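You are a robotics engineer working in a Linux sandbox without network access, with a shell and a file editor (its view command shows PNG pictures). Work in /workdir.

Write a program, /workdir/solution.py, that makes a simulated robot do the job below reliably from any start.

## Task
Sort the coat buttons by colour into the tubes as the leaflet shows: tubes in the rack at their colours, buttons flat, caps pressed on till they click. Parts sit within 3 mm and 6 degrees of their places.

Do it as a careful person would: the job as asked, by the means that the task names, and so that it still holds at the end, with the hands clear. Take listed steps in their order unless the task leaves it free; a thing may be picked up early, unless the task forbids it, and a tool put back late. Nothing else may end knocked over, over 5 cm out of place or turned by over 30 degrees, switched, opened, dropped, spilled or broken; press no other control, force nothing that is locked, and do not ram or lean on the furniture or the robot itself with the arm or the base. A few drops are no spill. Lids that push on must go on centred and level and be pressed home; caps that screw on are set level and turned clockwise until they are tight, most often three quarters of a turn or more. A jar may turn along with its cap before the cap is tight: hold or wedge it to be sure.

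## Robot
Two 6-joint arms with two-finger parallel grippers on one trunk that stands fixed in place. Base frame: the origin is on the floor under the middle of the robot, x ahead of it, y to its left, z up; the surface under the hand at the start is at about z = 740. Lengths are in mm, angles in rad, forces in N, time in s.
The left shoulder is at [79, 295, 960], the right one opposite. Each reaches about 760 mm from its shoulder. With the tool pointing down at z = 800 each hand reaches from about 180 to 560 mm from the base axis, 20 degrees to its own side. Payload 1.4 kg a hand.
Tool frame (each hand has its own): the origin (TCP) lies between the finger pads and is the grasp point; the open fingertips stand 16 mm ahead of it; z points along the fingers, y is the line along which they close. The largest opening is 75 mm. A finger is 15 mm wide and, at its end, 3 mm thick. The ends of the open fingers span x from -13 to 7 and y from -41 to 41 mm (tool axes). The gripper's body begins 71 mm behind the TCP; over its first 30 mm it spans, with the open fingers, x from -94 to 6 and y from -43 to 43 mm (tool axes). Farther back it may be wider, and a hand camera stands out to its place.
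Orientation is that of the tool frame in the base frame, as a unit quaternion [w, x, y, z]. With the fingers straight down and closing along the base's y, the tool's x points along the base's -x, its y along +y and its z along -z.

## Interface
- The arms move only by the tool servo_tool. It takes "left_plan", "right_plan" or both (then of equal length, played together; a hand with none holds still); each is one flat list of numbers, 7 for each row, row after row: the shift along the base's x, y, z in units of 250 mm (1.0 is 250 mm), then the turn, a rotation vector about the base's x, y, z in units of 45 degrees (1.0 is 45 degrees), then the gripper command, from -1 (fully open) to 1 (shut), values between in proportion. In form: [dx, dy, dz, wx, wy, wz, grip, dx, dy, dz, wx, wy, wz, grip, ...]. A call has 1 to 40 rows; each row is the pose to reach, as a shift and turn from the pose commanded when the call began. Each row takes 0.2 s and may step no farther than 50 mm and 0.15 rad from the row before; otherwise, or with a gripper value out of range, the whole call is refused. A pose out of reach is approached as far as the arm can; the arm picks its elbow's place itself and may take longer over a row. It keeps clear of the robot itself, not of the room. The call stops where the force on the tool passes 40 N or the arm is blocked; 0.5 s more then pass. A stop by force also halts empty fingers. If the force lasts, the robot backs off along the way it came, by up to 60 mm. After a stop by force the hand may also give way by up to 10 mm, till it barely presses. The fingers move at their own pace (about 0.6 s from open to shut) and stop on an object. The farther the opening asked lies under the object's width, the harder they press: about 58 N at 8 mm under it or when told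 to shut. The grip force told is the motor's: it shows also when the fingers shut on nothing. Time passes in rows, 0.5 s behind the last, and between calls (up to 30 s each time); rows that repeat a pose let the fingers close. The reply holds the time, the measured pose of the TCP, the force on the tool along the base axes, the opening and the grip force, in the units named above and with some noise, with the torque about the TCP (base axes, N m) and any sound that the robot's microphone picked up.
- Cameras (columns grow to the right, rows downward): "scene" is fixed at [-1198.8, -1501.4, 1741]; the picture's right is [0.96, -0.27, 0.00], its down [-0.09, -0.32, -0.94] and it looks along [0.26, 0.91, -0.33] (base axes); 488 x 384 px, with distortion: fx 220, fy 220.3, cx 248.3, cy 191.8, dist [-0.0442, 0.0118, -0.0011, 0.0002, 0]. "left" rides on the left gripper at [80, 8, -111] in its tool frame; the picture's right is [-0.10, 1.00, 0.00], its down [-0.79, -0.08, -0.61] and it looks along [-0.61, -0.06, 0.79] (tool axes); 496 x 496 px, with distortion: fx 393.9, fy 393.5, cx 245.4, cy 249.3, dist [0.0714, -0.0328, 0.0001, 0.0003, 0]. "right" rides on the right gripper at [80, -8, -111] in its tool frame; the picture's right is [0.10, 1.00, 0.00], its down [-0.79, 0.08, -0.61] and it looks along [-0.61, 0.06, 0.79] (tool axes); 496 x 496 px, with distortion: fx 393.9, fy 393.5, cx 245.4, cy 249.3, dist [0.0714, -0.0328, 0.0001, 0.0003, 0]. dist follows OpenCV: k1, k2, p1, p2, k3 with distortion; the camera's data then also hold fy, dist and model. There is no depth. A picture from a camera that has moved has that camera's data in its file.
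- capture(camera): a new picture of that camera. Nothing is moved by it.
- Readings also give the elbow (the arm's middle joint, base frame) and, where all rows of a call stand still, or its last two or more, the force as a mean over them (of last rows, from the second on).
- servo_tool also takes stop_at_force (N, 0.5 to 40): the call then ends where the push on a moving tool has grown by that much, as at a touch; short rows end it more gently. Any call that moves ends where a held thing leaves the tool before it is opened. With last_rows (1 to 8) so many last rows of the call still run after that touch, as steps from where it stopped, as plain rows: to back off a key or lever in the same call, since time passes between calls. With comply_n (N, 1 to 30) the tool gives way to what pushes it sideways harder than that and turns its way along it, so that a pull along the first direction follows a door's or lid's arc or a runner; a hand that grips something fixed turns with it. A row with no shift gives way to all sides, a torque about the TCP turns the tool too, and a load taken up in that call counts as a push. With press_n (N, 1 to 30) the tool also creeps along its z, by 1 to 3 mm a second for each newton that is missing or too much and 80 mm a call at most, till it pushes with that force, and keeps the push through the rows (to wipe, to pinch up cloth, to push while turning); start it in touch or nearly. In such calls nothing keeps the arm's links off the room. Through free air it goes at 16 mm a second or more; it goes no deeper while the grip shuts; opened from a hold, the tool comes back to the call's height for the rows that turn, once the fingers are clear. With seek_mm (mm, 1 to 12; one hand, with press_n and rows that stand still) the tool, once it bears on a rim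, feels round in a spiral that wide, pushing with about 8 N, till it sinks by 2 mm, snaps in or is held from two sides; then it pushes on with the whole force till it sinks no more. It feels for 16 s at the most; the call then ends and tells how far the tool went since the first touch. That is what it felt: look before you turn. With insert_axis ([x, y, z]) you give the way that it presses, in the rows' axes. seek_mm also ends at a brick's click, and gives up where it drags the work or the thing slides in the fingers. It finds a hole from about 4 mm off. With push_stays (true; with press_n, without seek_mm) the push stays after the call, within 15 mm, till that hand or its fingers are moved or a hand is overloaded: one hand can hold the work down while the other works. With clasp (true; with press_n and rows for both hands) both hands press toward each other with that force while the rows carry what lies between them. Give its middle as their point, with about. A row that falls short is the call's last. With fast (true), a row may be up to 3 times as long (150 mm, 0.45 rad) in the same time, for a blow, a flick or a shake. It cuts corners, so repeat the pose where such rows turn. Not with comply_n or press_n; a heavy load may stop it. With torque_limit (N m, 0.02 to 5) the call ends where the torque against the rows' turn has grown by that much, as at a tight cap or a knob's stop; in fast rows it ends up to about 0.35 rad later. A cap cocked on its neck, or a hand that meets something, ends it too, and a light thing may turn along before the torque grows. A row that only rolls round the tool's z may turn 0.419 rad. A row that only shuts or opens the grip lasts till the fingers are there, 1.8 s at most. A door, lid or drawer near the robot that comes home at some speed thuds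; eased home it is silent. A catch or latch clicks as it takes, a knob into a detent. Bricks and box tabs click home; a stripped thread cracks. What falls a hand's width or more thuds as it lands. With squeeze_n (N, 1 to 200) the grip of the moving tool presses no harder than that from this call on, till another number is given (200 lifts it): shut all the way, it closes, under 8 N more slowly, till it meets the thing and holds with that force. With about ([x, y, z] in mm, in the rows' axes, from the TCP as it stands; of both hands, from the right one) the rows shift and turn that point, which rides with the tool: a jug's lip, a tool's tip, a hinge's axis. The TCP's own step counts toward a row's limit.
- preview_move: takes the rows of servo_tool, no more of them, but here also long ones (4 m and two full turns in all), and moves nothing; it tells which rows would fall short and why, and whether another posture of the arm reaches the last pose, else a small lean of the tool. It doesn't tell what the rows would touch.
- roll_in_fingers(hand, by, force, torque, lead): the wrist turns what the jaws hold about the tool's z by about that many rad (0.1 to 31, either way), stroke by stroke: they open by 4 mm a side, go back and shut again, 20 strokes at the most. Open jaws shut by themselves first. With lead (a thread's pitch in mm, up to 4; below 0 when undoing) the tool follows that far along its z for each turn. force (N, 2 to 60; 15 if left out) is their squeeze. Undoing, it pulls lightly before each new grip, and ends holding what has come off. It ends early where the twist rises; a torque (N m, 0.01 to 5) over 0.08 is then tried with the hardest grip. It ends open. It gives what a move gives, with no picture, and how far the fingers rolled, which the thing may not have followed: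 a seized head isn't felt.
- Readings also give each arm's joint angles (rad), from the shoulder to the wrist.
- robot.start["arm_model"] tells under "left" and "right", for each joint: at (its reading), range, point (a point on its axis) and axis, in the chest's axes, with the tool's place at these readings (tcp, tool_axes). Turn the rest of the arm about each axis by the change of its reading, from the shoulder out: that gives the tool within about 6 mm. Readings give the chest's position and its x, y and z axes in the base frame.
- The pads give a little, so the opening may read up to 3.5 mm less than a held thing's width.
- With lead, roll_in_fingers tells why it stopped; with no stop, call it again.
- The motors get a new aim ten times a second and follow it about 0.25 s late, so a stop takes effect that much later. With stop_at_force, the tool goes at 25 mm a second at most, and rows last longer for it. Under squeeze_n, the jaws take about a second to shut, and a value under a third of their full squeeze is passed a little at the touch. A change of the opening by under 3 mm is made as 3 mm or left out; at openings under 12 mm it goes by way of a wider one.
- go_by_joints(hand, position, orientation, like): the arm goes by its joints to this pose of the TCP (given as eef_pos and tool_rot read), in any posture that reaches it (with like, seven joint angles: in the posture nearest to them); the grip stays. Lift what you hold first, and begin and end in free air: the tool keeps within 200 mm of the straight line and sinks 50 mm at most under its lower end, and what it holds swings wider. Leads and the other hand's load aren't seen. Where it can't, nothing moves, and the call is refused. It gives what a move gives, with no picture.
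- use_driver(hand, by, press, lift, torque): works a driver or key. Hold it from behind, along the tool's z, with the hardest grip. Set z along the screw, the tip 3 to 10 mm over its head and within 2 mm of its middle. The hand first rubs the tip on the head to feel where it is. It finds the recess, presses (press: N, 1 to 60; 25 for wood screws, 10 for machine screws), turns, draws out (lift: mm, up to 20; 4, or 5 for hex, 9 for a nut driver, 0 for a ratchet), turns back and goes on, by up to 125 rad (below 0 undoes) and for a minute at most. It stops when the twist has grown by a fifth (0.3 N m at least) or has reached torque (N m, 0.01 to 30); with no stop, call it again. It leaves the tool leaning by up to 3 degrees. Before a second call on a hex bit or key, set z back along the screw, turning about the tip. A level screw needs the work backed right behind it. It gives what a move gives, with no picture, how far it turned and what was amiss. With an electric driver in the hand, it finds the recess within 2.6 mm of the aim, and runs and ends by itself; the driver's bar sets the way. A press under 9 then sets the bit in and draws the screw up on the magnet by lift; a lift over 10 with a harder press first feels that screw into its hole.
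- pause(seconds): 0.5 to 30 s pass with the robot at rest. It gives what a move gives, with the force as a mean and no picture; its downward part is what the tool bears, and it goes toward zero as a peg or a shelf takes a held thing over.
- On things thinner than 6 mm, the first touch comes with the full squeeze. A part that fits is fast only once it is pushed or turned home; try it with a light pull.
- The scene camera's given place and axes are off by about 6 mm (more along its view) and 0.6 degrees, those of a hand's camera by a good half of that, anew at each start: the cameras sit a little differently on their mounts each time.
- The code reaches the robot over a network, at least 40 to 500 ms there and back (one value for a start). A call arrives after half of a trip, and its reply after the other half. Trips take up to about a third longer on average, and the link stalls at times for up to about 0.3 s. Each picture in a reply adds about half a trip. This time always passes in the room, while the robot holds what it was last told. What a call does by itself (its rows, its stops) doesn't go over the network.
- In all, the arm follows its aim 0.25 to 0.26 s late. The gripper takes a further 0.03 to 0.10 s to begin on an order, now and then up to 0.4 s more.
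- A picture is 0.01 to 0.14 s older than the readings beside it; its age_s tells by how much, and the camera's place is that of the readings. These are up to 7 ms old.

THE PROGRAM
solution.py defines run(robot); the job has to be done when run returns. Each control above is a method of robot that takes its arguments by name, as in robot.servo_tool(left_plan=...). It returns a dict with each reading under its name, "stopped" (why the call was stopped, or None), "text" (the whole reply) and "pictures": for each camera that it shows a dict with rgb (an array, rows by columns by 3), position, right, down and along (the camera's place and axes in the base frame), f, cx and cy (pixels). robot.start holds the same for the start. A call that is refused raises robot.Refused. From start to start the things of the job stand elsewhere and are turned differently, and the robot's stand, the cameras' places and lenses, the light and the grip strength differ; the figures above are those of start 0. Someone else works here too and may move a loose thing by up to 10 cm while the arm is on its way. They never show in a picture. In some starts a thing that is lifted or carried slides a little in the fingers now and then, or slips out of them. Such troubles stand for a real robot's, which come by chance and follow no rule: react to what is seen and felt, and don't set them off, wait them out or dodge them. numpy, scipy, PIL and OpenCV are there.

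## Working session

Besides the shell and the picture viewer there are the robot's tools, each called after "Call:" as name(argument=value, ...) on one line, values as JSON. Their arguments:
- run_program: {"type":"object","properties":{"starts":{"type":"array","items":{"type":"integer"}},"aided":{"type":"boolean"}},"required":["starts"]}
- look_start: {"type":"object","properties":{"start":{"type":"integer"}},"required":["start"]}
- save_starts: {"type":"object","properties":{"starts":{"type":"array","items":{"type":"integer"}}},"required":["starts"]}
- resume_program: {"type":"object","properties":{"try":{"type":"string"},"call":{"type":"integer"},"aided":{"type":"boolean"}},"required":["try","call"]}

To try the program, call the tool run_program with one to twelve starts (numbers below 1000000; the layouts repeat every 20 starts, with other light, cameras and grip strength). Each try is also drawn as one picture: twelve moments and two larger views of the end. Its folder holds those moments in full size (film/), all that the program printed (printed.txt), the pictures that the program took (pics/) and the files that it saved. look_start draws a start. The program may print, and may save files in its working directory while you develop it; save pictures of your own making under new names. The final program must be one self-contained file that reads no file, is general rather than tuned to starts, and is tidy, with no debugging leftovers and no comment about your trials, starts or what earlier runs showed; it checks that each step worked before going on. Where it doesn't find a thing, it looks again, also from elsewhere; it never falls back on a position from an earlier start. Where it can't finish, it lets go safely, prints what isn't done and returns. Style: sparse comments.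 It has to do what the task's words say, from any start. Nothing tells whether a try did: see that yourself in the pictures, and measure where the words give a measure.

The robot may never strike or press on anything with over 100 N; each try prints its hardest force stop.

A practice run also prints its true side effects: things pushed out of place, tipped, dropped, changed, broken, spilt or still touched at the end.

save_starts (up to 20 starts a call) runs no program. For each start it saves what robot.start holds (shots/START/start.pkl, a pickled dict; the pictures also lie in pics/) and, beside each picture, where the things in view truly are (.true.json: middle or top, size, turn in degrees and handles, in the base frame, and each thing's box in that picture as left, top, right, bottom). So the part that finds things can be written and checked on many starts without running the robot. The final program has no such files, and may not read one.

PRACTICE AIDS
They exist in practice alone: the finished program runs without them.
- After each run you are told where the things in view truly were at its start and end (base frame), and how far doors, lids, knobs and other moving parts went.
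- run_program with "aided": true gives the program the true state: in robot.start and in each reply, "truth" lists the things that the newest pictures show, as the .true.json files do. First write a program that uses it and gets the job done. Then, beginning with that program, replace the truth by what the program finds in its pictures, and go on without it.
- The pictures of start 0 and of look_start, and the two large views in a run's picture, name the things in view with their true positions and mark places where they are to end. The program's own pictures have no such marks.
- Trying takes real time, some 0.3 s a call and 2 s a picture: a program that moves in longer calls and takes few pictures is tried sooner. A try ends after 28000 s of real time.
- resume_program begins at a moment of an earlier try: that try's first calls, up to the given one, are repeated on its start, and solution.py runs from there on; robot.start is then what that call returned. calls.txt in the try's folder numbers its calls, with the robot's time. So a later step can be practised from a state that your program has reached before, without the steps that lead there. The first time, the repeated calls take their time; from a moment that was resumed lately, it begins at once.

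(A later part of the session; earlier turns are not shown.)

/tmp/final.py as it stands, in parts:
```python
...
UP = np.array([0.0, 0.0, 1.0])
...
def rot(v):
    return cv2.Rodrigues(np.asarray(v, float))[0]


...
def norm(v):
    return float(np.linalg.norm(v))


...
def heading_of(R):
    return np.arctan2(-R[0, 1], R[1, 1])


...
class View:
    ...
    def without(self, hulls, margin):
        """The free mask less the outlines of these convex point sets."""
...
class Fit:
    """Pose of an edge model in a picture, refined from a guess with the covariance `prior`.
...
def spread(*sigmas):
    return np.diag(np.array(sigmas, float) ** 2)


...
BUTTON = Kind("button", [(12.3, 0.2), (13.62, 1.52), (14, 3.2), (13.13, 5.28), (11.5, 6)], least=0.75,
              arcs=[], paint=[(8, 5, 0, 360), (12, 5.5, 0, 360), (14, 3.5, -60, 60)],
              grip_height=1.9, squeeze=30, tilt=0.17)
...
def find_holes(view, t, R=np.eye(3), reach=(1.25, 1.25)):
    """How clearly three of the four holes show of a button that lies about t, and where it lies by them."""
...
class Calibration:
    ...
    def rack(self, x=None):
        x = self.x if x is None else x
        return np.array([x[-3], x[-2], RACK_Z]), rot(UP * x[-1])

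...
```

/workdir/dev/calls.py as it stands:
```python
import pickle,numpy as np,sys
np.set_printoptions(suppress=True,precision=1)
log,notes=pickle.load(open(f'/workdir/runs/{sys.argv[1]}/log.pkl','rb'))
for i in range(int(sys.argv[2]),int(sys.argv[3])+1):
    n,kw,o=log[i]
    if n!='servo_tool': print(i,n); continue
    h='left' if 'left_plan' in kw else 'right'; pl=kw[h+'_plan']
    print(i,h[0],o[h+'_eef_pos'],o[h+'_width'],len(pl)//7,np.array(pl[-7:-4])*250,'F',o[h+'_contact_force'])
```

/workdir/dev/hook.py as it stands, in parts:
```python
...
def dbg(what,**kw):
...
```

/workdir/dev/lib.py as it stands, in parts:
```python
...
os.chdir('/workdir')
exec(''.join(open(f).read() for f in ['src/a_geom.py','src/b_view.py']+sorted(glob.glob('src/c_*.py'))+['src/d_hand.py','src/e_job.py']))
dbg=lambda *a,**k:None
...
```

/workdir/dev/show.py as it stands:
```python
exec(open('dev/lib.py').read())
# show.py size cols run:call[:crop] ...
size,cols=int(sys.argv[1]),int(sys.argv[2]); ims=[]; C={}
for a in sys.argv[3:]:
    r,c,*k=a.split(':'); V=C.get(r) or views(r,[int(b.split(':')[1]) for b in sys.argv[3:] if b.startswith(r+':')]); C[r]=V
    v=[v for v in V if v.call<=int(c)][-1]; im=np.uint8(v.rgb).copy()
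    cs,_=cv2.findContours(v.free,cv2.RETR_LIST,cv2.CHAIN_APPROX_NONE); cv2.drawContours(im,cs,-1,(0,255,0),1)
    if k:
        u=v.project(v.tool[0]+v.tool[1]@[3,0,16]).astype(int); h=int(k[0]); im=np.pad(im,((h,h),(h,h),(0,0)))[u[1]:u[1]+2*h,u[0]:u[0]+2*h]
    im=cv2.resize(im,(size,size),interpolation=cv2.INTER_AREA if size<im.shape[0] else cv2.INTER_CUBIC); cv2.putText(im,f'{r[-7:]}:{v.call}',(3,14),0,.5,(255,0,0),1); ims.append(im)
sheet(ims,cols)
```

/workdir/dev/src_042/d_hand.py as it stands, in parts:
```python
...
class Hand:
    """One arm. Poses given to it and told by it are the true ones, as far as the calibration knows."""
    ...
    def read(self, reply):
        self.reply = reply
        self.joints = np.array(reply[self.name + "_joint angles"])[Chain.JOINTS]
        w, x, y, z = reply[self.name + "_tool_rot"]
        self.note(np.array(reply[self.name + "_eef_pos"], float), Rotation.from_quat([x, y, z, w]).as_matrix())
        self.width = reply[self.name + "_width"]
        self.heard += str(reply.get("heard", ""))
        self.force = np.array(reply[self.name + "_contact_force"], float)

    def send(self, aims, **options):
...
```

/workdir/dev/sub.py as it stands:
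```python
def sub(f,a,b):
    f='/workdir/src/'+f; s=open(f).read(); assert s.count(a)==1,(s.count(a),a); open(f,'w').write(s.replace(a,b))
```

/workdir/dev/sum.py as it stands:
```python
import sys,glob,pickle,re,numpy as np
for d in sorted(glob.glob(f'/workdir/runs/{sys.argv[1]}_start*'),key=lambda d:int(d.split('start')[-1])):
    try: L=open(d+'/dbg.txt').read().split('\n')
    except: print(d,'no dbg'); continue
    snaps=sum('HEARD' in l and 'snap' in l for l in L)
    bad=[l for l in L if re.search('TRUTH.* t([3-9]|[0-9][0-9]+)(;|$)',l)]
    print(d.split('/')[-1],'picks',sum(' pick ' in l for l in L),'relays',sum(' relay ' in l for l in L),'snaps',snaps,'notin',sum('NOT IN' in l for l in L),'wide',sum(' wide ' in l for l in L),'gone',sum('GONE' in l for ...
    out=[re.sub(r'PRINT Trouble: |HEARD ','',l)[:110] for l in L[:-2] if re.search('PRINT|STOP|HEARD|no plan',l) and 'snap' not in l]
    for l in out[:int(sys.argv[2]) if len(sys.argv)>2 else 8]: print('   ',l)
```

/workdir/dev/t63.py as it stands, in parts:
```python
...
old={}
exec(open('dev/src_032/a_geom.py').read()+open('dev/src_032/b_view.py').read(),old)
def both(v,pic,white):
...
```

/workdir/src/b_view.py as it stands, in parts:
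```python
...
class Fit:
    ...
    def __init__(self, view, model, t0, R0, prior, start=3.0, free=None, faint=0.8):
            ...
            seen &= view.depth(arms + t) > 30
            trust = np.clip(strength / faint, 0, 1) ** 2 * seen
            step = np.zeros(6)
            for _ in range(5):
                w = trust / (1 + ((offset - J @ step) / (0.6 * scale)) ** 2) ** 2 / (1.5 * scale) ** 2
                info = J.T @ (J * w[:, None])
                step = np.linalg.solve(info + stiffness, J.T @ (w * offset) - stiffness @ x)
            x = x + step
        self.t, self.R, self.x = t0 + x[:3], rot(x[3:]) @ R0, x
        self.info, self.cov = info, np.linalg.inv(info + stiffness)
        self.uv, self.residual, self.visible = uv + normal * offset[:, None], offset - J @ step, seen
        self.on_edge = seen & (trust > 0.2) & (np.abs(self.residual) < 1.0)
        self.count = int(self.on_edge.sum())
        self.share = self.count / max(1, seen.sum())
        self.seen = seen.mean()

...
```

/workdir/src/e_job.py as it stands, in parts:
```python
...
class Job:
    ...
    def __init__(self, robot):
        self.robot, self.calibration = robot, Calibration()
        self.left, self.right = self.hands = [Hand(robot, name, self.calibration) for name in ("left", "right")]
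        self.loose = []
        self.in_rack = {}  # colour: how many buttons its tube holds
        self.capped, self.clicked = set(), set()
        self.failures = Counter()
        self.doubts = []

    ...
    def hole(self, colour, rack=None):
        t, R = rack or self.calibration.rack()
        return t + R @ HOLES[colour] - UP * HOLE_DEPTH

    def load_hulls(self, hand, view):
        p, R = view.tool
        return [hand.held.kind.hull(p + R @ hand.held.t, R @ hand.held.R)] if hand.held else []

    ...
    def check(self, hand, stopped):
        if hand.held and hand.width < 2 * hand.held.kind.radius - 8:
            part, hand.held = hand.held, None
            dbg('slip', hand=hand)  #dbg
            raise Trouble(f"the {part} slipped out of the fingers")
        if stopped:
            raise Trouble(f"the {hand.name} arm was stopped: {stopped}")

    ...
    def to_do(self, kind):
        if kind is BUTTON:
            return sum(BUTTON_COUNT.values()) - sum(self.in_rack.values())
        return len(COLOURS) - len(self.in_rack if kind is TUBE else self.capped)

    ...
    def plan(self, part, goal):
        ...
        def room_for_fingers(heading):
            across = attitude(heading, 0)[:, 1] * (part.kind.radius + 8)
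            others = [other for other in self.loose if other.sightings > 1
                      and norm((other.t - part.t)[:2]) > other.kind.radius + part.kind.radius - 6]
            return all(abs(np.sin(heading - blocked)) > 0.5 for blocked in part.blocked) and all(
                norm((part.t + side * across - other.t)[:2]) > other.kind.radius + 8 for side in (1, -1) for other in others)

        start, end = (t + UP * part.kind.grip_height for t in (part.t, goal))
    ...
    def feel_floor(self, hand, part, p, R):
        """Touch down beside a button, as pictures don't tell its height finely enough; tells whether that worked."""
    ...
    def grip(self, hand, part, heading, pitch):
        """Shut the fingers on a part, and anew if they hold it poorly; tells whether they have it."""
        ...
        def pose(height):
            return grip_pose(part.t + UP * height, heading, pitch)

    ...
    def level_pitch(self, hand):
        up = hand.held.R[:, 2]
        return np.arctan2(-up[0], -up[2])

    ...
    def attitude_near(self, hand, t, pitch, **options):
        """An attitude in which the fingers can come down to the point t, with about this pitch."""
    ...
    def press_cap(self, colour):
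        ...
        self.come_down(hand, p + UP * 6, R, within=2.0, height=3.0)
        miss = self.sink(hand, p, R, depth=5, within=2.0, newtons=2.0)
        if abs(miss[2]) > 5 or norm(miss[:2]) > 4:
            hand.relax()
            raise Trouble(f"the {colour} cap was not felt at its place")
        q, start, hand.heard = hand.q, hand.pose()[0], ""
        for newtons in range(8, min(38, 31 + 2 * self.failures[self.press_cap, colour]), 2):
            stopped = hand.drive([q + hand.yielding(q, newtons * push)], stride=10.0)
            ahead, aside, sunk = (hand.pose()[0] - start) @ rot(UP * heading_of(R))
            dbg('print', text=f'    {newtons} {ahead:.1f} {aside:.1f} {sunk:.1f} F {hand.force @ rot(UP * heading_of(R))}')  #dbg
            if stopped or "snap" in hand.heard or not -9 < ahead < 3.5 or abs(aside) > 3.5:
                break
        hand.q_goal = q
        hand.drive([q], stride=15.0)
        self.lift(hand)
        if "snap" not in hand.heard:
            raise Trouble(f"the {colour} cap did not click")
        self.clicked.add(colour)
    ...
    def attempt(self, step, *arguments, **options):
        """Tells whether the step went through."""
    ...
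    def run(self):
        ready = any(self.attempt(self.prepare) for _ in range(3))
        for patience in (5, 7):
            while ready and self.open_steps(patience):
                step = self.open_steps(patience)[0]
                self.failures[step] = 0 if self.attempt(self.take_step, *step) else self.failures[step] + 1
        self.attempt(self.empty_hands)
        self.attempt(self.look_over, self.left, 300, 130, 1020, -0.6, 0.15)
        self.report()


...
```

```bash
cd /workdir; python3 - <<'E'
import sys; sys.path.insert(0,'dev')
from sub import sub
sub('b_view.py','''        self.t, self.R, self.x = t0 + x[:3], rot(x[3:]) @ R0, x
        self.info, self.cov = info, np.linalg.inv(info + stiffness)
        self.uv, self.residual, self.visible = uv + normal * offset[:, None], offset - J @ step, seen
        self.on_edge = seen & (trust > 0.2) & (np.abs(self.residual) < 1.0)
        self.count = int(self.on_edge.sum())
''','''        self.t, self.R, self.x, self.info = t0 + x[:3], rot(x[3:]) @ R0, x, info
        self.count = int((seen & (trust > 0.2) & (np.abs(offset - J @ step) < 1.0)).sum())
''')
sub('d_hand.py','''        self.force = np.array(reply[self.name + "_contact_force"], float)
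''','''        self.force = np.array(reply[self.name + "_contact_force"], float)  #dbg
''')
sub('e_job.py','''        self.left, self.right = self.hands = [Hand(robot, name, self.calibration) for name in ("left", "right")]''','''        self.hands = [Hand(robot, name, self.calibration) for name in ("left", "right")]''')
sub('e_job.py','''self.attempt(self.look_over, self.left, 300''','''self.attempt(self.look_over, self.hands[0], 300''')
sub('e_job.py','''            ahead, aside, sunk = (hand.pose()[0] - start) @ rot(UP * heading_of(R))
            dbg('print', text=f'    {newtons} {ahead:.1f} {aside:.1f} {sunk:.1f} F''','''            ahead, aside, _ = (hand.pose()[0] - start) @ rot(UP * heading_of(R))
            dbg('print', text=f'    {newtons} {ahead:.1f} {aside:.1f} {_:.1f} F''')
E
python3 dev/final.py dev/final_try.py; awk 'length>120{print FILENAME":"FNR": "$0}' dev/final_try.py
```

```text
once: ['__str__']
attrs never read: set()
lines 1730 long [1152, 1238, 1326, 1392, 1485, 1571]
dev/final_try.py:1152:             if any(map(wanted, seen)) and all(sum(part.kind is kind for part in seen) >= self.to_do(kind) for kind in kinds):
dev/final_try.py:1238:                 norm((part.t + side * across - other.t)[:2]) > other.kind.radius + 8 for side in (1, -1) for other in others)
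dev/final_try.py:1326:         if not ((kind is not BUTTON or self.feel_floor(hand, part, *pose(0))) and self.grip(hand, part, heading, pitch)):
dev/final_try.py:1392:         return Fit(view, seated_tube_edges, self.hole(colour, rack), rack[1], spread(0.7, 0.7, 0.4, 0.015, 0.015, 0.001),
dev/final_try.py:1485:         R = self.attitude_near(hand, spot + UP * held.kind.grip_height, self.level_pitch(hand), elbow=0.35, swings=swings)
dev/final_try.py:1571:                 old, new = (find_holes(view, floor + UP * BUTTON.height * k)[0] * (k >= 0) for k in (before - 1, before))
```

```bash
cd /workdir; python3 - <<'E'
import sys; sys.path.insert(0,'dev')
from sub import sub
sub('e_job.py','''            if any(map(wanted, seen)) and all(sum(part.kind is kind for part in seen) >= self.to_do(kind) for kind in kinds):
''','''            counts = Counter(part.kind for part in seen)
            if any(map(wanted, seen)) and all(counts[kind] >= self.to_do(kind) for kind in kinds):
''')
sub('e_job.py','''            return all(abs(np.sin(heading - blocked)) > 0.5 for blocked in part.blocked) and all(
                norm((part.t + side * across - other.t)[:2]) > other.kind.radius + 8 for side in (1, -1) for other in others)
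''','''            return (all(abs(np.sin(heading - blocked)) > 0.5 for blocked in part.blocked)
                    and all(norm((finger - other.t)[:2]) > other.kind.radius + 8
                            for finger in (part.t + across, part.t - across) for other in others))
''')
sub('e_job.py','''        if not ((kind is not BUTTON or self.feel_floor(hand, part, *pose(0))) and self.grip(hand, part, heading, pitch)):
''','''        height_known = kind is not BUTTON or self.feel_floor(hand, part, *pose(0))
        if not (height_known and self.grip(hand, part, heading, pitch)):
''')
sub('e_job.py','''        return Fit(view, seated_tube_edges, self.hole(colour, rack), rack[1], spread(0.7, 0.7, 0.4, 0.015, 0.015, 0.001),
                   start=2.5, free=view.without(self.load_hulls(hand, view), 2))''','''        prior, free = spread(0.7, 0.7, 0.4, 0.015, 0.015, 0.001), view.without(self.load_hulls(hand, view), 2)
        return Fit(view, seated_tube_edges, self.hole(colour, rack), rack[1], prior, start=2.5, free=free)''')
sub('e_job.py','''        held = hand.held
        R = self.attitude_near(hand, spot + UP * held.kind.grip_height, self.level_pitch(hand), elbow=0.35, swings=swings)''','''        held, pitch = hand.held, self.level_pitch(hand)
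        R = self.attitude_near(hand, spot + UP * held.kind.grip_height, pitch, elbow=0.35, swings=swings)''')
sub('e_job.py','''                old, new = (find_holes(view, floor + UP * BUTTON.height * k)[0] * (k >= 0) for k in (before - 1, before))
''','''                old = find_holes(view, floor + UP * BUTTON.height * (before - 1))[0] if before else 0
                new = find_holes(view, floor + UP * BUTTON.height * before)[0]
''')
E
python3 dev/final.py dev/final_try.py; dev/mk.sh; cp -r src dev/src_043
```

```text
once: ['__str__']
attrs never read: set()
lines 1734 long []
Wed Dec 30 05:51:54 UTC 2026
```

Call:
run_program(starts=[124,167,100,152,158,126,61,69], aided=true)

```text
start 124: the program ran to its end; ended at 1006 s after 1041 calls; force stops 0; side effects: none; picture: runs/043_start124/film.png
truly, at the start (base frame, mm): tube rack middle [430.0, -36.0, 752.0], turned -120.0 degrees; blue-banded tube middle [555.0, -299.0, 763.0], turned -96.0 degrees; coat button middle [326.0, 304.0, 747.0], turned -29.0 degrees; coat button middle [420.0, 261.0, 747.0], turned -80.0 degrees; coat button middle [283.0, 188.0, 747.0], turned -81.0 degrees; yellow-banded tube middle [411.0, -285.0, 763.0], turned -96.0 degrees; coat button middle [445.0, 322.0, 747.0], turned -37.0 degrees; coat button middle [305.0, 246.0, 747.0], turned -42.0 degrees; coat button middle [401.0, 201.0, 747.0], turned -1.0 degrees; coat button middle [273.0, 299.0, 747.0], turned -27.0 degrees; coat button middle [361.0, 255.0, 747.0], turned -37.0 degrees; coat button middle [453.0, 209.0, 747.0], turned -39.0 degrees; cream-banded tube middle [483.0, -292.0, 763.0], turned -96.0 degrees; coat button middle [388.0, 314.0, 747.0], turned -61.0 degrees;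 coat button middle [342.0, 192.0, 747.0], turned -83.0 degrees; tube cap middle [476.0, -362.0, 751.0], turned -96.0 degrees
truly, at the end (base frame, mm): tube rack middle [430.0, -36.0, 752.0], turned -120.0 degrees; blue-banded tube middle [485.0, 48.0, 771.0], turned -58.0 degrees; coat button middle [485.0, 49.0, 765.0], turned -100.0 degrees; yellow-banded tube middle [451.0, -10.0, 771.0], turned -62.0 degrees; coat button middle [451.0, -10.0, 759.0], turned -50.0 degrees; coat button middle [452.0, -11.0, 765.0], turned -26.0 degrees; pink-banded tube middle [420.0, -67.0, 771.0], turned -63.0 degrees; coat button middle [421.0, -67.0, 765.0], turned -13.0 degrees; coat button middle [420.0, -66.0, 759.0], turned -71.0 degrees; cream-banded tube middle [387.0, -125.0, 771.0], turned -71.0 degrees; coat button middle [387.0, -126.0, 765.0], turned -116.0 degrees; coat button middle [386.0, -125.0, 759.0], turned -116.0 degrees; tube cap middle [485.0, 48.0, 788.0], turned -40.0 degrees; tube cap middle [451.0, -10.0, 788.0], turned -52.0 degrees; tube cap middle [420.0, -67.0, 788.0], turned -54.0 degrees; tube cap middle [387.0, -125.0, 788.0], turned -60.0 degrees

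start 167: the program ran to its end; ended at 1291 s after 1032 calls; force stops 0; side effects: none; picture: runs/043_start167/film.png
truly, at the start (base frame, mm): tube rack middle [359.0, 63.0, 752.0], turned 49.0 degrees; blue-banded tube middle [396.0, -165.0, 763.0], turned -91.0 degrees; coat button middle [348.0, 392.0, 747.0], turned -40.0 degrees; coat button middle [431.0, 332.0, 747.0], turned -91.0 degrees; coat button middle [283.0, 286.0, 747.0], turned -91.0 degrees; yellow-banded tube middle [252.0, -162.0, 763.0], turned -91.0 degrees; coat button middle [467.0, 387.0, 747.0], turned -48.0 degrees; coat button middle [316.0, 338.0, 747.0], turned -53.0 degrees; coat button middle [401.0, 276.0, 747.0], turned -12.0 degrees; pink-banded tube middle [468.0, -166.0, 763.0], turned -91.0 degrees; coat button middle [294.0, 397.0, 747.0], turned -38.0 degrees; coat button middle [373.0, 337.0, 747.0], turned -48.0 degrees; coat button middle [454.0, 274.0, 747.0], turned -50.0 degrees; cream-banded tube middle [324.0, -163.0, 763.0], turned -91.0 degrees; coat button middle [410.0, 390.0, 747.0], turned -72.0 degrees; coat button middle [342.0, 279.0, 747.0], turned -94.0 degrees
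truly, at the end (base frame, mm): tube rack middle [358.0, 63.0, 752.0], turned 49.0 degrees; blue-banded tube middle [288.0, -7.0, 771.0], turned -60.0 degrees; coat button middle [288.0, -7.0, 765.0], turned -145.0 degrees; yellow-banded tube middle [331.0, 43.0, 771.0], turned -75.0 degrees; pink-banded tube middle [375.0, 93.0, 771.0], turned -55.0 degrees; cream-banded tube middle [419.0, 142.0, 771.0], turned -53.0 degrees; tube cap middle [288.0, -7.0, 788.0], turned -52.0 degrees; tube cap middle [331.0, 43.0, 788.0], turned -48.0 degrees; tube cap middle [375.0, 93.0, 788.0], turned -111.0 degrees; tube cap middle [419.0, 142.0, 788.0], turned -50.0 degrees; coat button tray middle [374.0, 335.0, 746.0], turned -95.0 degrees; leaflet middle [642.0, 90.0, 873.0], turned -90.0 degrees; tube tray middle [360.0, -200.0, 746.0], turned -91.0 degrees

start 100: the program ran to its end; ended at 1867 s after 1318 calls; force stops 0; side effects: none; picture: runs/043_start100/film.png
truly, at the start (base frame, mm): tube rack middle [520.0, 23.0, 752.0], turned -86.0 degrees; coat button middle [419.0, 356.0, 747.0], turned -37.0 degrees; coat button middle [505.0, 300.0, 747.0], turned -88.0 degrees; coat button middle [359.0, 248.0, 747.0], turned -89.0 degrees; yellow-banded tube middle [374.0, -247.0, 763.0], turned -91.0 degrees; coat button middle [538.0, 356.0, 747.0], turned -46.0 degrees; coat button middle [389.0, 301.0, 747.0], turned -50.0 degrees; coat button middle [477.0, 243.0, 747.0], turned -10.0 degrees; coat button middle [365.0, 359.0, 747.0], turned -36.0 degrees; coat button middle [446.0, 302.0, 747.0], turned -46.0 degrees; coat button middle [530.0, 243.0, 747.0], turned -47.0 degrees; cream-banded tube middle [446.0, -249.0,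 763.0], turned -91.0 degrees; coat button middle [481.0, 357.0, 747.0], turned -70.0 degrees; coat button middle [418.0, 243.0, 747.0], turned -91.0 degrees; tube cap middle [444.0, -320.0, 751.0], turned -91.0 degrees; tube cap middle [588.0, -323.0, 751.0], turned -91.0 degrees
truly, at the end (base frame, mm): tube rack middle [520.0, 23.0, 752.0], turned -86.0 degrees; blue-banded tube middle [519.0, 122.0, 771.0], turned -18.0 degrees; coat button middle [518.0, 123.0, 759.0], turned -112.0 degrees; coat button middle [520.0, 122.0, 765.0], turned -105.0 degrees; yellow-banded tube middle [525.0, 56.0, 771.0], turned -59.0 degrees; coat button middle [525.0, 56.0, 759.0], turned -80.0 degrees; coat button middle [525.0, 55.0, 765.0], turned -34.0 degrees; pink-banded tube middle [529.0, -9.0, 771.0], turned -64.0 degrees; coat button middle [528.0, -9.0, 771.0], turned -122.0 degrees; tube cap middle [519.0, 122.0, 788.0], turned -7.0 degrees; tube cap middle [525.0, 56.0, 788.0], turned -51.0 degrees; tube cap middle [529.0, -9.0, 788.0], turned -56.0 degrees; tube cap middle [534.0, -76.0, 788.0], turned -63.0 degrees; coat button tray middle [452.0, 301.0, 746.0], turned -92.0 degrees; tube tray middle [481.0, -286.0, 746.0], turned -91.0 degrees

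start 152: the program ran to its end; ended at 1213 s after 1212 calls; force stops 0; side effects: none; picture: runs/043_start152/film.png
truly, at the start (base frame, mm): tube rack middle [469.0, -7.0, 752.0], turned 167.0 degrees; blue-banded tube middle [457.0, -265.0, 763.0], turned -88.0 degrees; coat button middle [405.0, 265.0, 747.0], turned -40.0 degrees; coat button middle [489.0, 205.0, 747.0], turned -91.0 degrees; yellow-banded tube middle [313.0, -270.0, 763.0], turned -88.0 degrees; pink-banded tube middle [529.0, -263.0, 763.0], turned -88.0 degrees; coat button middle [351.0, 271.0, 747.0], turned -38.0 degrees; coat button middle [430.0, 210.0, 747.0], turned -49.0 degrees; coat button middle [511.0, 147.0, 747.0], turned -50.0 degrees; cream-banded tube middle [385.0, -268.0, 763.0], turned -88.0 degrees; coat button middle [467.0, 263.0, 747.0], turned -73.0 degrees; tube cap middle [387.0, -339.0, 751.0], turned -88.0 degrees; tube cap middle [531.0, -334.0, 751.0], turned -88.0 degrees; tube cap middle [315.0, -341.0, 751.0], turned -88.0 degrees; tube cap middle [459.0, -336.0, 751.0], turned -88.0 degrees; tube tray middle [422.0, -303.0, 746.0], turned -88.0 degrees
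truly, at the end (base frame, mm): tube rack middle [469.0, -7.0, 752.0], turned 167.0 degrees; blue-banded tube middle [565.0, -35.0, 771.0], turned -61.0 degrees; coat button middle [566.0, -35.0, 771.0], turned -97.0 degrees; coat button middle [565.0, -35.0, 765.0], turned -150.0 degrees; yellow-banded tube middle [501.0, -20.0, 771.0], turned -60.0 degrees; coat button middle [500.0, -19.0, 765.0], turned -97.0 degrees; coat button middle [501.0, -20.0, 771.0], turned -27.0 degrees; pink-banded tube middle [436.0, -6.0, 771.0], turned -57.0 degrees; coat button middle [437.0, -7.0, 765.0], turned -74.0 degrees; cream-banded tube middle [372.0, 8.0, 771.0], turned -52.0 degrees; coat button middle [371.0, 9.0, 759.0], turned -108.0 degrees; coat button middle [373.0, 9.0, 765.0], turned -115.0 degrees; tube cap middle [565.0, -35.0, 788.0], turned -52.0 degrees; tube cap middle [501.0, -20.0, 788.0], turned -51.0 degrees; tube cap middle [436.0, -6.0, 788.0], turned -40.0 degrees; tube cap middle [372.0, 8.0, 788.0], turned -37.0 degrees

start 158: the program ran to its end; ended at 1349 s after 1315 calls; force stops 0; side effects: none; picture: runs/043_start158/film.png
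truly, at the start (base frame, mm): tube rack middle [485.0, -85.0, 752.0], turned -139.0 degrees; blue-banded tube middle [497.0, -357.0, 763.0], turned -112.0 degrees; coat button middle [426.0, 220.0, 747.0], turned -38.0 degrees; coat button middle [511.0, 162.0, 747.0], turned -89.0 degrees; yellow-banded tube middle [364.0, -303.0, 763.0], turned -112.0 degrees; coat button middle [395.0, 165.0, 747.0], turned -51.0 degrees; coat button middle [482.0, 105.0, 747.0], turned -11.0 degrees; pink-banded tube middle [564.0, -384.0, 763.0], turned -112.0 degrees; coat button middle [372.0, 224.0, 747.0], turned -37.0 degrees; coat button middle [452.0, 165.0, 747.0], turned -47.0 degrees; coat button middle [535.0, 104.0, 747.0], turned -49.0 degrees; cream-banded tube middle [430.0, -330.0, 763.0], turned -112.0 degrees; tube cap middle [404.0, -396.0, 751.0], turned -112.0 degrees; tube cap middle [537.0, -450.0, 751.0], turned -112.0 degrees; tube cap middle [337.0, -369.0, 751.0], turned -112.0 degrees; tube cap middle [470.0, -423.0, 751.0], turned -112.0 degrees
truly, at the end (base frame, mm): tube rack middle [485.0, -85.0, 752.0], turned -139.0 degrees; blue-banded tube middle [565.0, -25.0, 771.0], turned -71.0 degrees; coat button middle [564.0, -24.0, 771.0], turned -92.0 degrees; coat button middle [564.0, -25.0, 759.0], turned -115.0 degrees; yellow-banded tube middle [515.0, -68.0, 771.0], turned -80.0 degrees; coat button middle [514.0, -68.0, 759.0], turned -81.0 degrees; coat button middle [514.0, -69.0, 771.0], turned -93.0 degrees; coat button middle [516.0, -69.0, 765.0], turned -27.0 degrees; cream-banded tube middle [414.0, -155.0, 771.0], turned -82.0 degrees; coat button middle [414.0, -155.0, 759.0], turned -127.0 degrees; coat button middle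 [414.0, -156.0, 765.0], turned -118.0 degrees; tube cap middle [565.0, -25.0, 788.0], turned -67.0 degrees; tube cap middle [515.0, -68.0, 788.0], turned -75.0 degrees; tube cap middle [465.0, -112.0, 788.0], turned -72.0 degrees; tube cap middle [414.0, -155.0, 788.0], turned -72.0 degrees; coat button tray middle [460.0, 162.0, 746.0], turned -93.0 degrees

start 126: the program ran to its end; ended at 1680 s after 1519 calls; force stops 0; side effects: none; picture: runs/043_start126/film.png
truly, at the start (base frame, mm): tube rack middle [380.0, -101.0, 752.0], turned -27.0 degrees; blue-banded tube middle [564.0, -367.0, 763.0], turned -106.0 degrees; coat button middle [395.0, 235.0, 747.0], turned -55.0 degrees; coat button middle [460.0, 156.0, 747.0], turned -106.0 degrees; coat button middle [305.0, 151.0, 747.0], turned -107.0 degrees; yellow-banded tube middle [425.0, -328.0, 763.0], turned -106.0 degrees; coat button middle [350.0, 192.0, 747.0], turned -68.0 degrees; coat button middle [416.0, 110.0, 747.0], turned -27.0 degrees; pink-banded tube middle [633.0, -386.0, 763.0], turned -106.0 degrees; coat button middle [345.0, 255.0, 747.0], turned -53.0 degrees; coat button middle [405.0, 175.0, 747.0], turned -64.0 degrees; coat button middle [467.0, 94.0, 747.0], turned -65.0 degrees; cream-banded tube middle [495.0, -347.0, 763.0], turned -106.0 degrees; coat button middle [454.0, 217.0, 747.0], turned -88.0 degrees; coat button middle [360.0, 128.0, 747.0], turned -109.0 degrees; tube cap middle [476.0, -416.0, 751.0], turned -106.0 degrees
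truly, at the end (base frame, mm): tube rack middle [380.0, -101.0, 752.0], turned -27.0 degrees; blue-banded tube middle [295.0, -51.0, 771.0], turned -54.0 degrees; coat button middle [295.0, -52.0, 765.0], turned -102.0 degrees; yellow-banded tube middle [353.0, -81.0, 771.0], turned -66.0 degrees; coat button middle [353.0, -80.0, 771.0], turned -101.0 degrees; coat button middle [353.0, -82.0, 765.0], turned -53.0 degrees; pink-banded tube middle [412.0, -110.0, 771.0], turned -70.0 degrees; coat button middle [412.0, -111.0, 771.0], turned 42.0 degrees; tube cap middle [295.0, -51.0, 788.0], turned -45.0 degrees; tube cap middle [353.0, -81.0, 788.0], turned -63.0 degrees; tube cap middle [412.0, -110.0, 788.0], turned -64.0 degrees; coat button tray middle [414.0, 173.0, 746.0], turned -111.0 degrees; tube tray middle [520.0, -392.0, 746.0], turned -106.0 degrees

start 61: the program ran to its end; ended at 1298 s after 1108 calls; force stops 0; side effects: none; picture: runs/043_start61/film.png
truly, at the start (base frame, mm): tube rack middle [380.0, 105.0, 752.0], turned 67.0 degrees; blue-banded tube middle [462.0, -172.0, 763.0], turned -108.0 degrees; coat button middle [357.0, 449.0, 747.0], turned -33.0 degrees; coat button middle [305.0, 337.0, 747.0], turned -85.0 degrees; yellow-banded tube middle [325.0, -128.0, 763.0], turned -108.0 degrees; coat button middle [477.0, 458.0, 747.0], turned -42.0 degrees; coat button middle [332.0, 392.0, 747.0], turned -46.0 degrees; coat button middle [424.0, 340.0, 747.0], turned -5.0 degrees; coat button middle [303.0, 448.0, 747.0], turned -31.0 degrees; coat button middle [388.0, 397.0, 747.0], turned -42.0 degrees; coat button middle [477.0, 345.0, 747.0], turned -43.0 degrees; cream-banded tube middle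 [393.0, -150.0, 763.0], turned -108.0 degrees; coat button middle [419.0, 454.0, 747.0], turned -66.0 degrees; coat button middle [365.0, 336.0, 747.0], turned -87.0 degrees; tube cap middle [372.0, -218.0, 751.0], turned -108.0 degrees; tube cap middle [509.0, -261.0, 751.0], turned -108.0 degrees
truly, at the end (base frame, mm): tube rack middle [380.0, 105.0, 752.0], turned 67.0 degrees; blue-banded tube middle [336.0, 17.0, 771.0], turned -73.0 degrees; yellow-banded tube middle [361.0, 77.0, 771.0], turned -89.0 degrees; pink-banded tube middle [386.0, 138.0, 771.0], turned -67.0 degrees; cream-banded tube middle [412.0, 198.0, 771.0], turned -70.0 degrees; tube cap middle [336.0, 17.0, 788.0], turned -72.0 degrees; tube cap middle [361.0, 77.0, 788.0], turned -60.0 degrees; tube cap middle [386.0, 138.0, 788.0], turned -94.0 degrees; tube cap middle [412.0, 198.0, 788.0], turned -23.0 degrees; leaflet middle [646.0, 173.0, 873.0], turned -90.0 degrees; coat button tray middle [390.0, 396.0, 746.0], turned -88.0 degrees; tube tray middle [417.0, -195.0, 746.0], turned -108.0 degrees

start 69: the program ran to its end; ended at 1124 s after 1171 calls; force stops 0; side effects: none; picture: runs/043_start69/film.png
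truly, at the start (base frame, mm): tube rack middle [411.0, -43.0, 752.0], turned 168.0 degrees; blue-banded tube middle [423.0, -247.0, 763.0], turned -75.0 degrees; coat button middle [391.0, 248.0, 747.0], turned -35.0 degrees; coat button middle [478.0, 195.0, 747.0], turned -87.0 degrees; yellow-banded tube middle [284.0, -284.0, 763.0], turned -75.0 degrees; coat button middle [510.0, 252.0, 747.0], turned -44.0 degrees; coat button middle [452.0, 137.0, 747.0], turned -8.0 degrees; pink-banded tube middle [492.0, -229.0, 763.0], turned -75.0 degrees; coat button middle [337.0, 250.0, 747.0], turned -34.0 degrees; coat button middle [419.0, 195.0, 747.0], turned -44.0 degrees; coat button middle [505.0, 139.0, 747.0], turned -46.0 degrees; cream-banded tube middle [353.0, -266.0, 763.0], turned -75.0 degrees; coat button middle [452.0, 251.0, 747.0], turned -68.0 degrees; tube cap middle [372.0, -334.0, 751.0], turned -75.0 degrees; tube cap middle [511.0, -297.0, 751.0], turned -75.0 degrees; tube cap middle [302.0, -353.0, 751.0], turned -75.0 degrees
truly, at the end (base frame, mm): tube rack middle [411.0, -43.0, 752.0], turned 168.0 degrees; blue-banded tube middle [507.0, -70.0, 771.0], turned -55.0 degrees; coat button middle [507.0, -70.0, 765.0], turned -84.0 degrees; coat button middle [507.0, -71.0, 771.0], turned -118.0 degrees; coat button middle [507.0, -71.0, 759.0], turned -120.0 degrees; yellow-banded tube middle [441.0, -56.0, 771.0], turned -47.0 degrees; pink-banded tube middle [377.0, -42.0, 771.0], turned -45.0 degrees; coat button middle [376.0, -43.0, 765.0], turned -74.0 degrees; cream-banded tube middle [312.0, -28.0, 771.0], turned -28.0 degrees; coat button middle [313.0, -29.0, 765.0], turned -121.0 degrees; tube cap middle [507.0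, -70.0, 788.0], turned -40.0 degrees; tube cap middle [441.0, -56.0, 788.0], turned -41.0 degrees; tube cap middle [377.0, -42.0, 788.0], turned -21.0 degrees; tube cap middle [312.0, -28.0, 788.0], turned -24.0 degrees; coat button tray middle [431.0, 193.0, 746.0], turned -92.0 degrees; tube tray middle [397.0, -291.0, 746.0], turned -75.0 degrees
```

```bash
cd /workdir; python3 dev/sum.py 043 14
```

```text
043_start61 picks 20 relays 1 snaps 4 notin 2 wide 4 gone 0 tilted 0 [1108] PRINT Done.
043_start69 picks 19 relays 0 snaps 4 notin 6 wide 3 gone 0 tilted 0 [1171] PRINT Done.
043_start100 picks 25 relays 4 snaps 4 notin 5 wide 4 gone 0 tilted 0 [1318] PRINT Done.
    [163] STOP stopped in row 7 (right hand): the held thing left the tool; the commanded pose is now the measured
    [163] heard: thud
    [163] the yellow tube slipped out of the fingers
    [822] STOP stopped in row 1 (left hand): the held thing left the tool; the commanded pose is now the measured 
    [822] the pink button slipped out of the fingers
043_start124 picks 19 relays 0 snaps 4 notin 1 wide 4 gone 0 tilted 0 [1041] PRINT Done.
043_start126 picks 22 relays 1 snaps 4 notin 5 wide 6 gone 0 tilted 2 [1519] PRINT Done.
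    [629] STOP stopped in row 1 (left hand): the held thing left the tool; the commanded pose is now the measured 
    [631] the fingers did not get hold of the pink button
    [809] STOP stopped in row 1 (left hand): the held thing left the tool; the commanded pose is now the measured 
    [809] the pink button slipped out of the fingers
    [814] the pink button is not in its tube
    [863] no loose pink button is to be seen within reach
    [915] no loose pink button is to be seen within reach
    [967] no loose pink button is to be seen within reach
    [1019] no loose pink button is to be seen within reach
    [1027] heard: thud
043_start152 picks 22 relays 3 snaps 4 notin 2 wide 4 gone 0 tilted 0 [1212] PRINT Done.
    [446] the fingers did not get hold of the blue button
043_start158 picks 19 relays 0 snaps 4 notin 10 wide 5 gone 0 tilted 0 [1315] PRINT Done.
043_start167 picks 19 relays 0 snaps 4 notin 2 wide 4 gone 0 tilted 0 [1032] PRINT Done.
```

```bash
cd /workdir; awk -F'[][]' '$2>=780 && $2<=1230' runs/043_start126/dbg.txt | grep -v "rest\|  held\|aim off" | cut -c1-200
```

```text
[788]     sink 8.9 6.1 2.8 1.9 0.1 -2.1 -2.7 -2.8 -2.9 | xy [-0.4  0.3] worst [0.4 0.7] N 4.3
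[788]   floor -2.9
[789]   see pink button pink [ 2.4 -0.6  0.0] z 741.0
[795]   grip miss [0.0 0.1 0.3] width 26.4
[796]   lies x -1.0 z -0.8 clearance 2.1
[804]     down n 4 low -4.6 end [ 0.8 -2.1 -1.2] maxN 2.2
[809] STOP stopped in row 1 (left hand): the held thing left the tool; the commanded pose is now the measured one
[809] OUT []
[809] SLIP at [ 420.4 -107.9  805.1]
[809] PRINT Trouble: the pink button slipped out of the fingers
[814]   count 3 [29.5  2.9] attempt 1
[814]   TRUTH tube 411 -110 771 t0; button 412 -111 759 t0; button 406 -108 821 t89; button 412 -111 765 t0
[814] PRINT Trouble: the pink button is not in its tube
[838] loose crb6 466 222, crb5 371 133
[863] loose crb6 466 222, crb6 371 132
[863] PRINT Trouble: no loose pink button is to be seen within reach
[890] loose crb6 466 222, crb5 371 133
[915] loose crb6 466 222, crb6 372 132
[915] PRINT Trouble: no loose pink button is to be seen within reach
[941] loose crb6 465 221, crb5 371 133
[967] loose crb6 465 221, crb6 372 132
[967] PRINT Trouble: no loose pink button is to be seen within reach
[993] loose crb6 465 222, crb5 371 133
[1019] loose crb6 465 222, crb6 372 132
[1019] PRINT Trouble: no loose pink button is to be seen within reach
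[1026] relay 32 [320.0  40.0 740.0]
[1026] pick cream button left pitch 0 swing 0.0
[1027] HEARD heard: thud
[1029]   see cream button cream [-0.3 -2.6  0.0] z 743.7
[1033]   see cream button cream [-0.9 -1.1  0.0] z 743.7
[1041]     sink 6.2 2.6 0.1 -0.6 -2.5 -3.1 -3.2 | xy [ 0.0 -0.4] worst [1.7 0.4] N 3.9
[1041]   floor -3.2
[1042]   see cream button cream [ 1.5 -0.3  0.0] z 740.5
[1049]   grip miss [-1.3 -0.1 -1.9] width 26.4
[1050]   lies x -5.4 z -3.2 clearance 0.0
[1058]   grip miss [-0.3 -0.2  0.7] width 26.4
[1059]   lies x -5.9 z -0.6 clearance 2.6
[1073]     sink 11.6 8.1 5.9 3.0 2.3 1.6 -2.2 -2.5 -2.4 | xy [-1.5  0.1] worst [2.5 0.2] N 3.9
[1080] pick cream button right pitch 2 swing 0.0
[1083]   see cream button cream [ 1.2  2.7 -0.0] z 740.0
[1087]   see cream button cream [-0.7  0.0  0.0] z 740.0
[1098]     sink 6.7 5.8 5.4 5.3 3.6 0.9 1.1 0.7 | xy [-0.1  0.1] worst [0.6 0.2] N 4.0
[1098]   floor 0.7
[1099]   see cream button cream [ 0.0 -0.5  0.0] z 740.7
[1109]   grip miss [0.3 0.3 0.2] width 26.8
[1110]   lies x -4.8 z -0.9 clearance 2.1
[1127]     sink 8.3 4.7 0.1 1.2 -0.1 -2.1 -2.0 -2.5 -2.6 -2.9 | xy [0.4 0.0] worst [1.7 0.8] N 3.8
[1133]   count 1 [ 0.0 14.6] attempt 0
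[1133]   TRUTH tube 471 -141 771 t0; button 470 -142 759 t0
[1135] pick cream button right pitch 18 swing 0.0
[1138]   see cream button cream [ 3.7 -0.7  0.0] z 743.8
[1142]   see cream button cream [0.5 0.3 0.0] z 743.8
[1148]     sink 7.7 4.0 3.3 3.8 3.8 3.3 | xy [ 0.7 -0.1] worst [0.0 0.0] N 4.0
[1148]   floor 3.2
[1149]   see cream button cream [-1.3 -1.2  0.0] z 747.0
[1154]   grip miss [ 0.6 -0.7  1.8] width 26.4
[1155]   lies x -2.1 z 1.2 clearance 3.7
[1162]   grip miss [-0.7  0.1 -1.5] width 26.4
[1163]   lies x -1.7 z -2.4 clearance 0.4
[1170]   grip miss [ 0.2  0.2 -0.8] width 26.4
[1171]   lies x -2.9 z -1.2 clearance 1.1
[1186]     sink 10.9 9.1 6.4 4.1 -0.1 -1.1 -1.4 -1.3 | xy [ 0.6 -0.3] worst [0.6 0.4] N 3.5
[1188]   rack n 82 share 0.82 dt [-0.1  0.1  0.2] dr [0.0 0.0 0.0]
[1188]   tube [-0.1 -0.6 -0.1] tilt [ 0.2 -0.1] share 0.74 seen 0.56
[1191]   count 2 [ 0.2 56.8] attempt 0
[1191]   TRUTH tube 471 -141 771 t0; button 470 -142 759 t0; button 472 -142 765 t0
[1193] pick blue cap right pitch 0 swing 0.0
[1196]   see blue cap blue [-1.4  1.2  0.9] z 745.2
[1200]   see blue cap blue [ 0.1  0.3 -0.7] z 744.5
[1204]   grip miss [-1.6  0.1 -2.5] width 42.4
[1228]     sink 8.0 5.6 3.7 0.8 0.8 2.2 2.2 2.7 2.3 1.7 1.4 1.8 0.9 -1.0 -3.4 -6.5 | xy [-1.9  0.1] worst [1.9 0.4] N 2.0
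```

View /workdir/runs/043_start126/film.png

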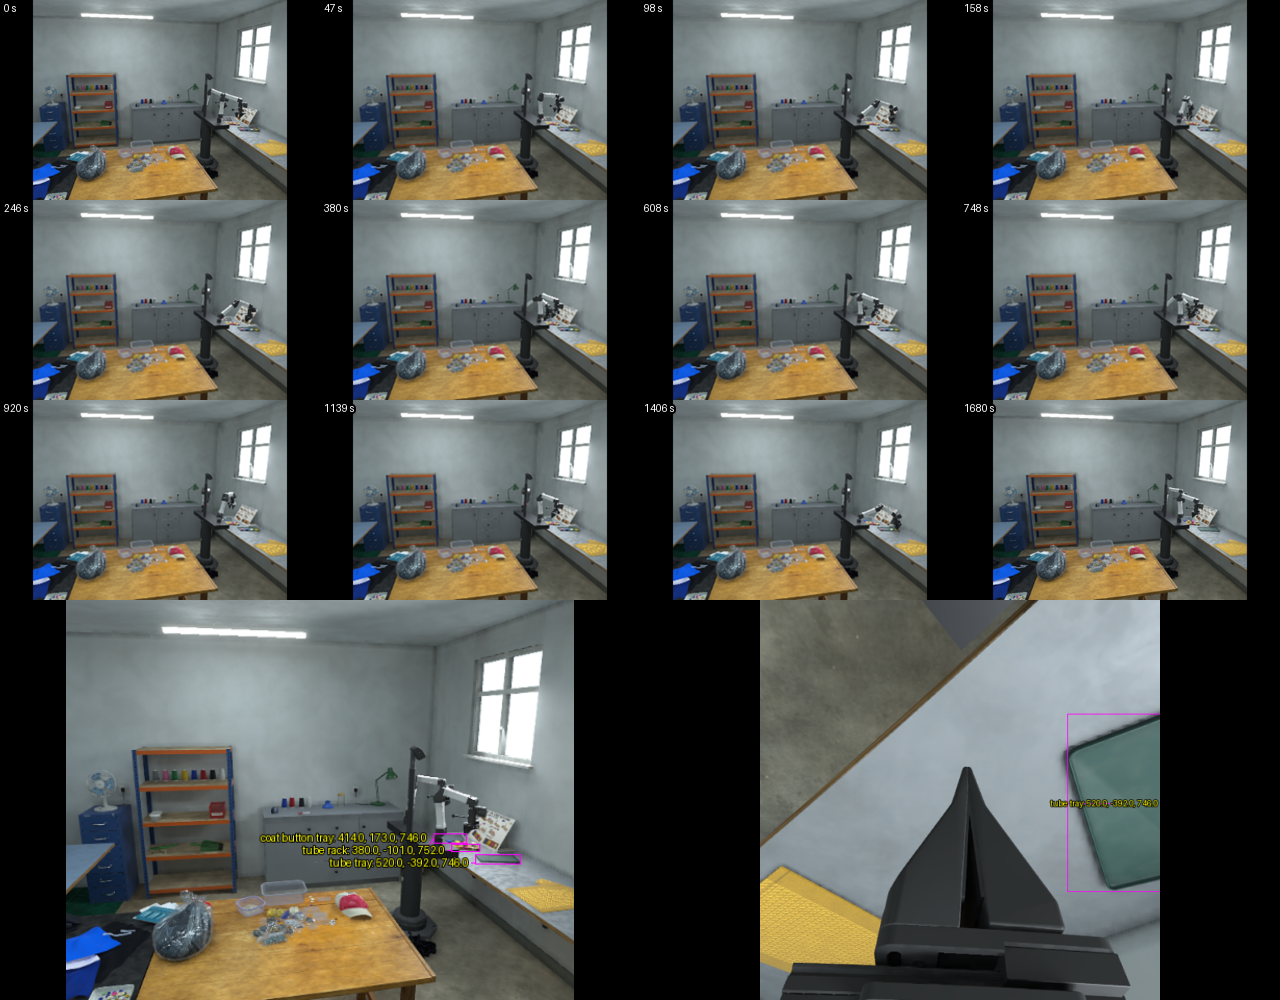

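```bash
cd /workdir; awk -F'[][]' '$2>=796 && $2<=809' runs/043_start126/dbg.txt | cut -c1-200; python3 dev/calls.py 043_start126 797 816; python3 dev/calls.py 043_start126 1025 1029; awk -F'[][]' '$2>=1230' runs/043_start126/dbg.txt | grep "pink button\|loose\|count\|TRUTH" | cut -c1-200; echo; awk -F'[][]' '$2>=812 && $2<=835' runs/043_start100/dbg.txt | cut -c1-200;  python3 dev/calls.py 043_start100 818 826; python3 dev/show.py 400 4 043_start126:796:90 043_start126:805:90 043_start126:814:90 043_start126:820:90
```

```text
[796]   lies x -1.0 z -0.8 clearance 2.1
[801]   held [-0.3  0.0  0.0]
[801]   aim off [-1.7  0.4 28.1]
[804]     down n 4 low -4.6 end [ 0.8 -2.1 -1.2] maxN 2.2
[805]   held [-0.1  0.1  0.0]
[805]   aim off [ 0.5 -0.3  4.8]
[809] STOP stopped in row 1 (left hand): the held thing left the tool; the commanded pose is now the measured one
[809] OUT []
[809] SLIP at [ 420.4 -107.9  805.1]
[809] PRINT Trouble: the pink button slipped out of the fingers
797 l [403.1, 177.7, 846.5] 26.4 5 [-0.  -0.6 95.9] F [-2.4, 0.9, -2.5]
798 preview_move
799 l [415.1, -107.2, 862.7] 26.4 10 [   4.9 -284.1    2.1] F [-3.0, 3.6, -0.3]
800 l [409.2, -108.5, 838.8] 26.4 2 [ -4.9  -1.8 -26.9] F [0.8, -1.7, 0.9]
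801 capture
802 l [408.3, -108.6, 823.7] 26.4 2 [ -0.7   0.3 -15.1] F [0.0, -0.3, 1.7]
803 l [407.9, -107.9, 813.6] 26.4 2 [-0.4  1.9 -9.2] F [-0.5, 1.5, 1.3]
804 l [410.2, -110.2, 816.1] 26.4 3 [ 5.6 -5.8 16.9] F [-3.6, 3.9, -1.2]
805 capture
806 l [411.0, -110.0, 815.6] 26.4 1 [ 0.   1.2 -2.1] F [5.7, -7.8, -0.4]
807 l [408.7, -108.1, 810.4] 26.4 2 [-1.1  2.9 -8. ] F [0.7, -0.5, -0.1]
808 l [410.9, -108.9, 810.2] 26.4 1 [ 0.2  1.  -6. ] F [3.9, -4.4, 1.5]
809 l [410.4, -109.2, 807.6] 4.8 1 [ 0.2  0.5 -2.5] F [0.4, 0.4, 0.3]
810 l [408.0, -106.2, 838.1] 4.8 3 [-0.2  0.5 46.8] F [-0.8, 0.2, -2.0]
811 go_by_joints
812 l [405.5, -102.6, 846.6] 4.8 6 [-2.3  4.8 -0. ] F [-1.7, 2.4, -1.5]
813 l [408.1, -103.2, 846.5] 4.8 1 [ 3.2 -0.7  1.9] F [-1.3, 1.7, -0.7]
814 capture
815 l [246.1, 297.9, 982.4] 4.8 15 [-169.1  403.   129.9] F [1.1, -1.4, -0.3]
816 capture
1025 preview_move
1026 preview_move
1027 l [455.6, 218.5, 857.8] 40.0 9 [ 178.3  156.9 -158.3] F [-7.7, 1.8, -0.2]
1028 l [456.8, 219.9, 813.9] 40.0 3 [ -1.6   2.2 -47.6] F [0.1, -0.6, 2.0]
1029 capture
[1396] loose pib2 293 98
[1399] pick pink button right pitch 5 swing 0.0
[1402]   see pink button pink [ 5.0 -8.3 -0.0] z 743.3
[1405]   see pink button pink [ 0.9 -0.9 -0.0] z 743.3
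[1415]   see pink button pink [-1.0  2.3 -0.0] z 741.5
[1458]   count 3 [ 0.8 73.9] attempt 0
[1458]   TRUTH tube 412 -110 771 t0; button 412 -111 759 t0; button 411 -111 771 t180; button 413 -110 765 t0

[815]   held [-0.1 -0.1  0.0]
[815]   aim off [-4.2  0.3 19.4]
[818]   held [-0.0 -0.1  0.0]
[818]   aim off [-0.6 -0.1  6.9]
[822] STOP stopped in row 1 (left hand): the held thing left the tool; the commanded pose is now the measured one
[822] OUT []
[822] SLIP at [520.4 -15.4 806.9]
[822] PRINT Trouble: the pink button slipped out of the fingers
[827]   count 3 [-2.7 40.1] attempt 1
[827]   TRUTH tube 529 -10 771 t0; button 528 -10 771 t0; button 528 -9 765 t0; button 530 -10 759 t0
[833] relay 32 [290.0   0.0 740.0]
[833] pick cream button left pitch 0 swing 0.0
818 capture
819 l [526.0, -14.5, 817.3] 26.4 1 [ 1.5 -0.8  6.6] F [6.8, -4.2, -0.3]
820 l [523.6, -13.0, 811.1] 26.4 1 [-1.1  1.  -4.9] F [-0.6, 1.1, 0.7]
821 l [524.6, -14.6, 811.2] 26.4 1 [ 0.3  0.6 -5.3] F [2.9, -1.8, 0.7]
822 l [524.3, -17.1, 810.2] 0.0 1 [ 0.6  2.5 -6.9] F [0.3, 0.7, -0.2]
823 l [520.4, -15.0, 839.8] 0.0 3 [ 0.1  0.1 45.3] F [0.1, -0.2, -2.0]
824 go_by_joints
825 l [527.2, -11.3, 860.4] 0.0 6 [ 1.2  7.8 -0.2] F [1.4, -1.5, 1.2]
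826 l [526.3, -7.7, 850.2] 0.0 1 [  0.7   2.3 -10.2] F [6.8, -3.6, 1.0]
```

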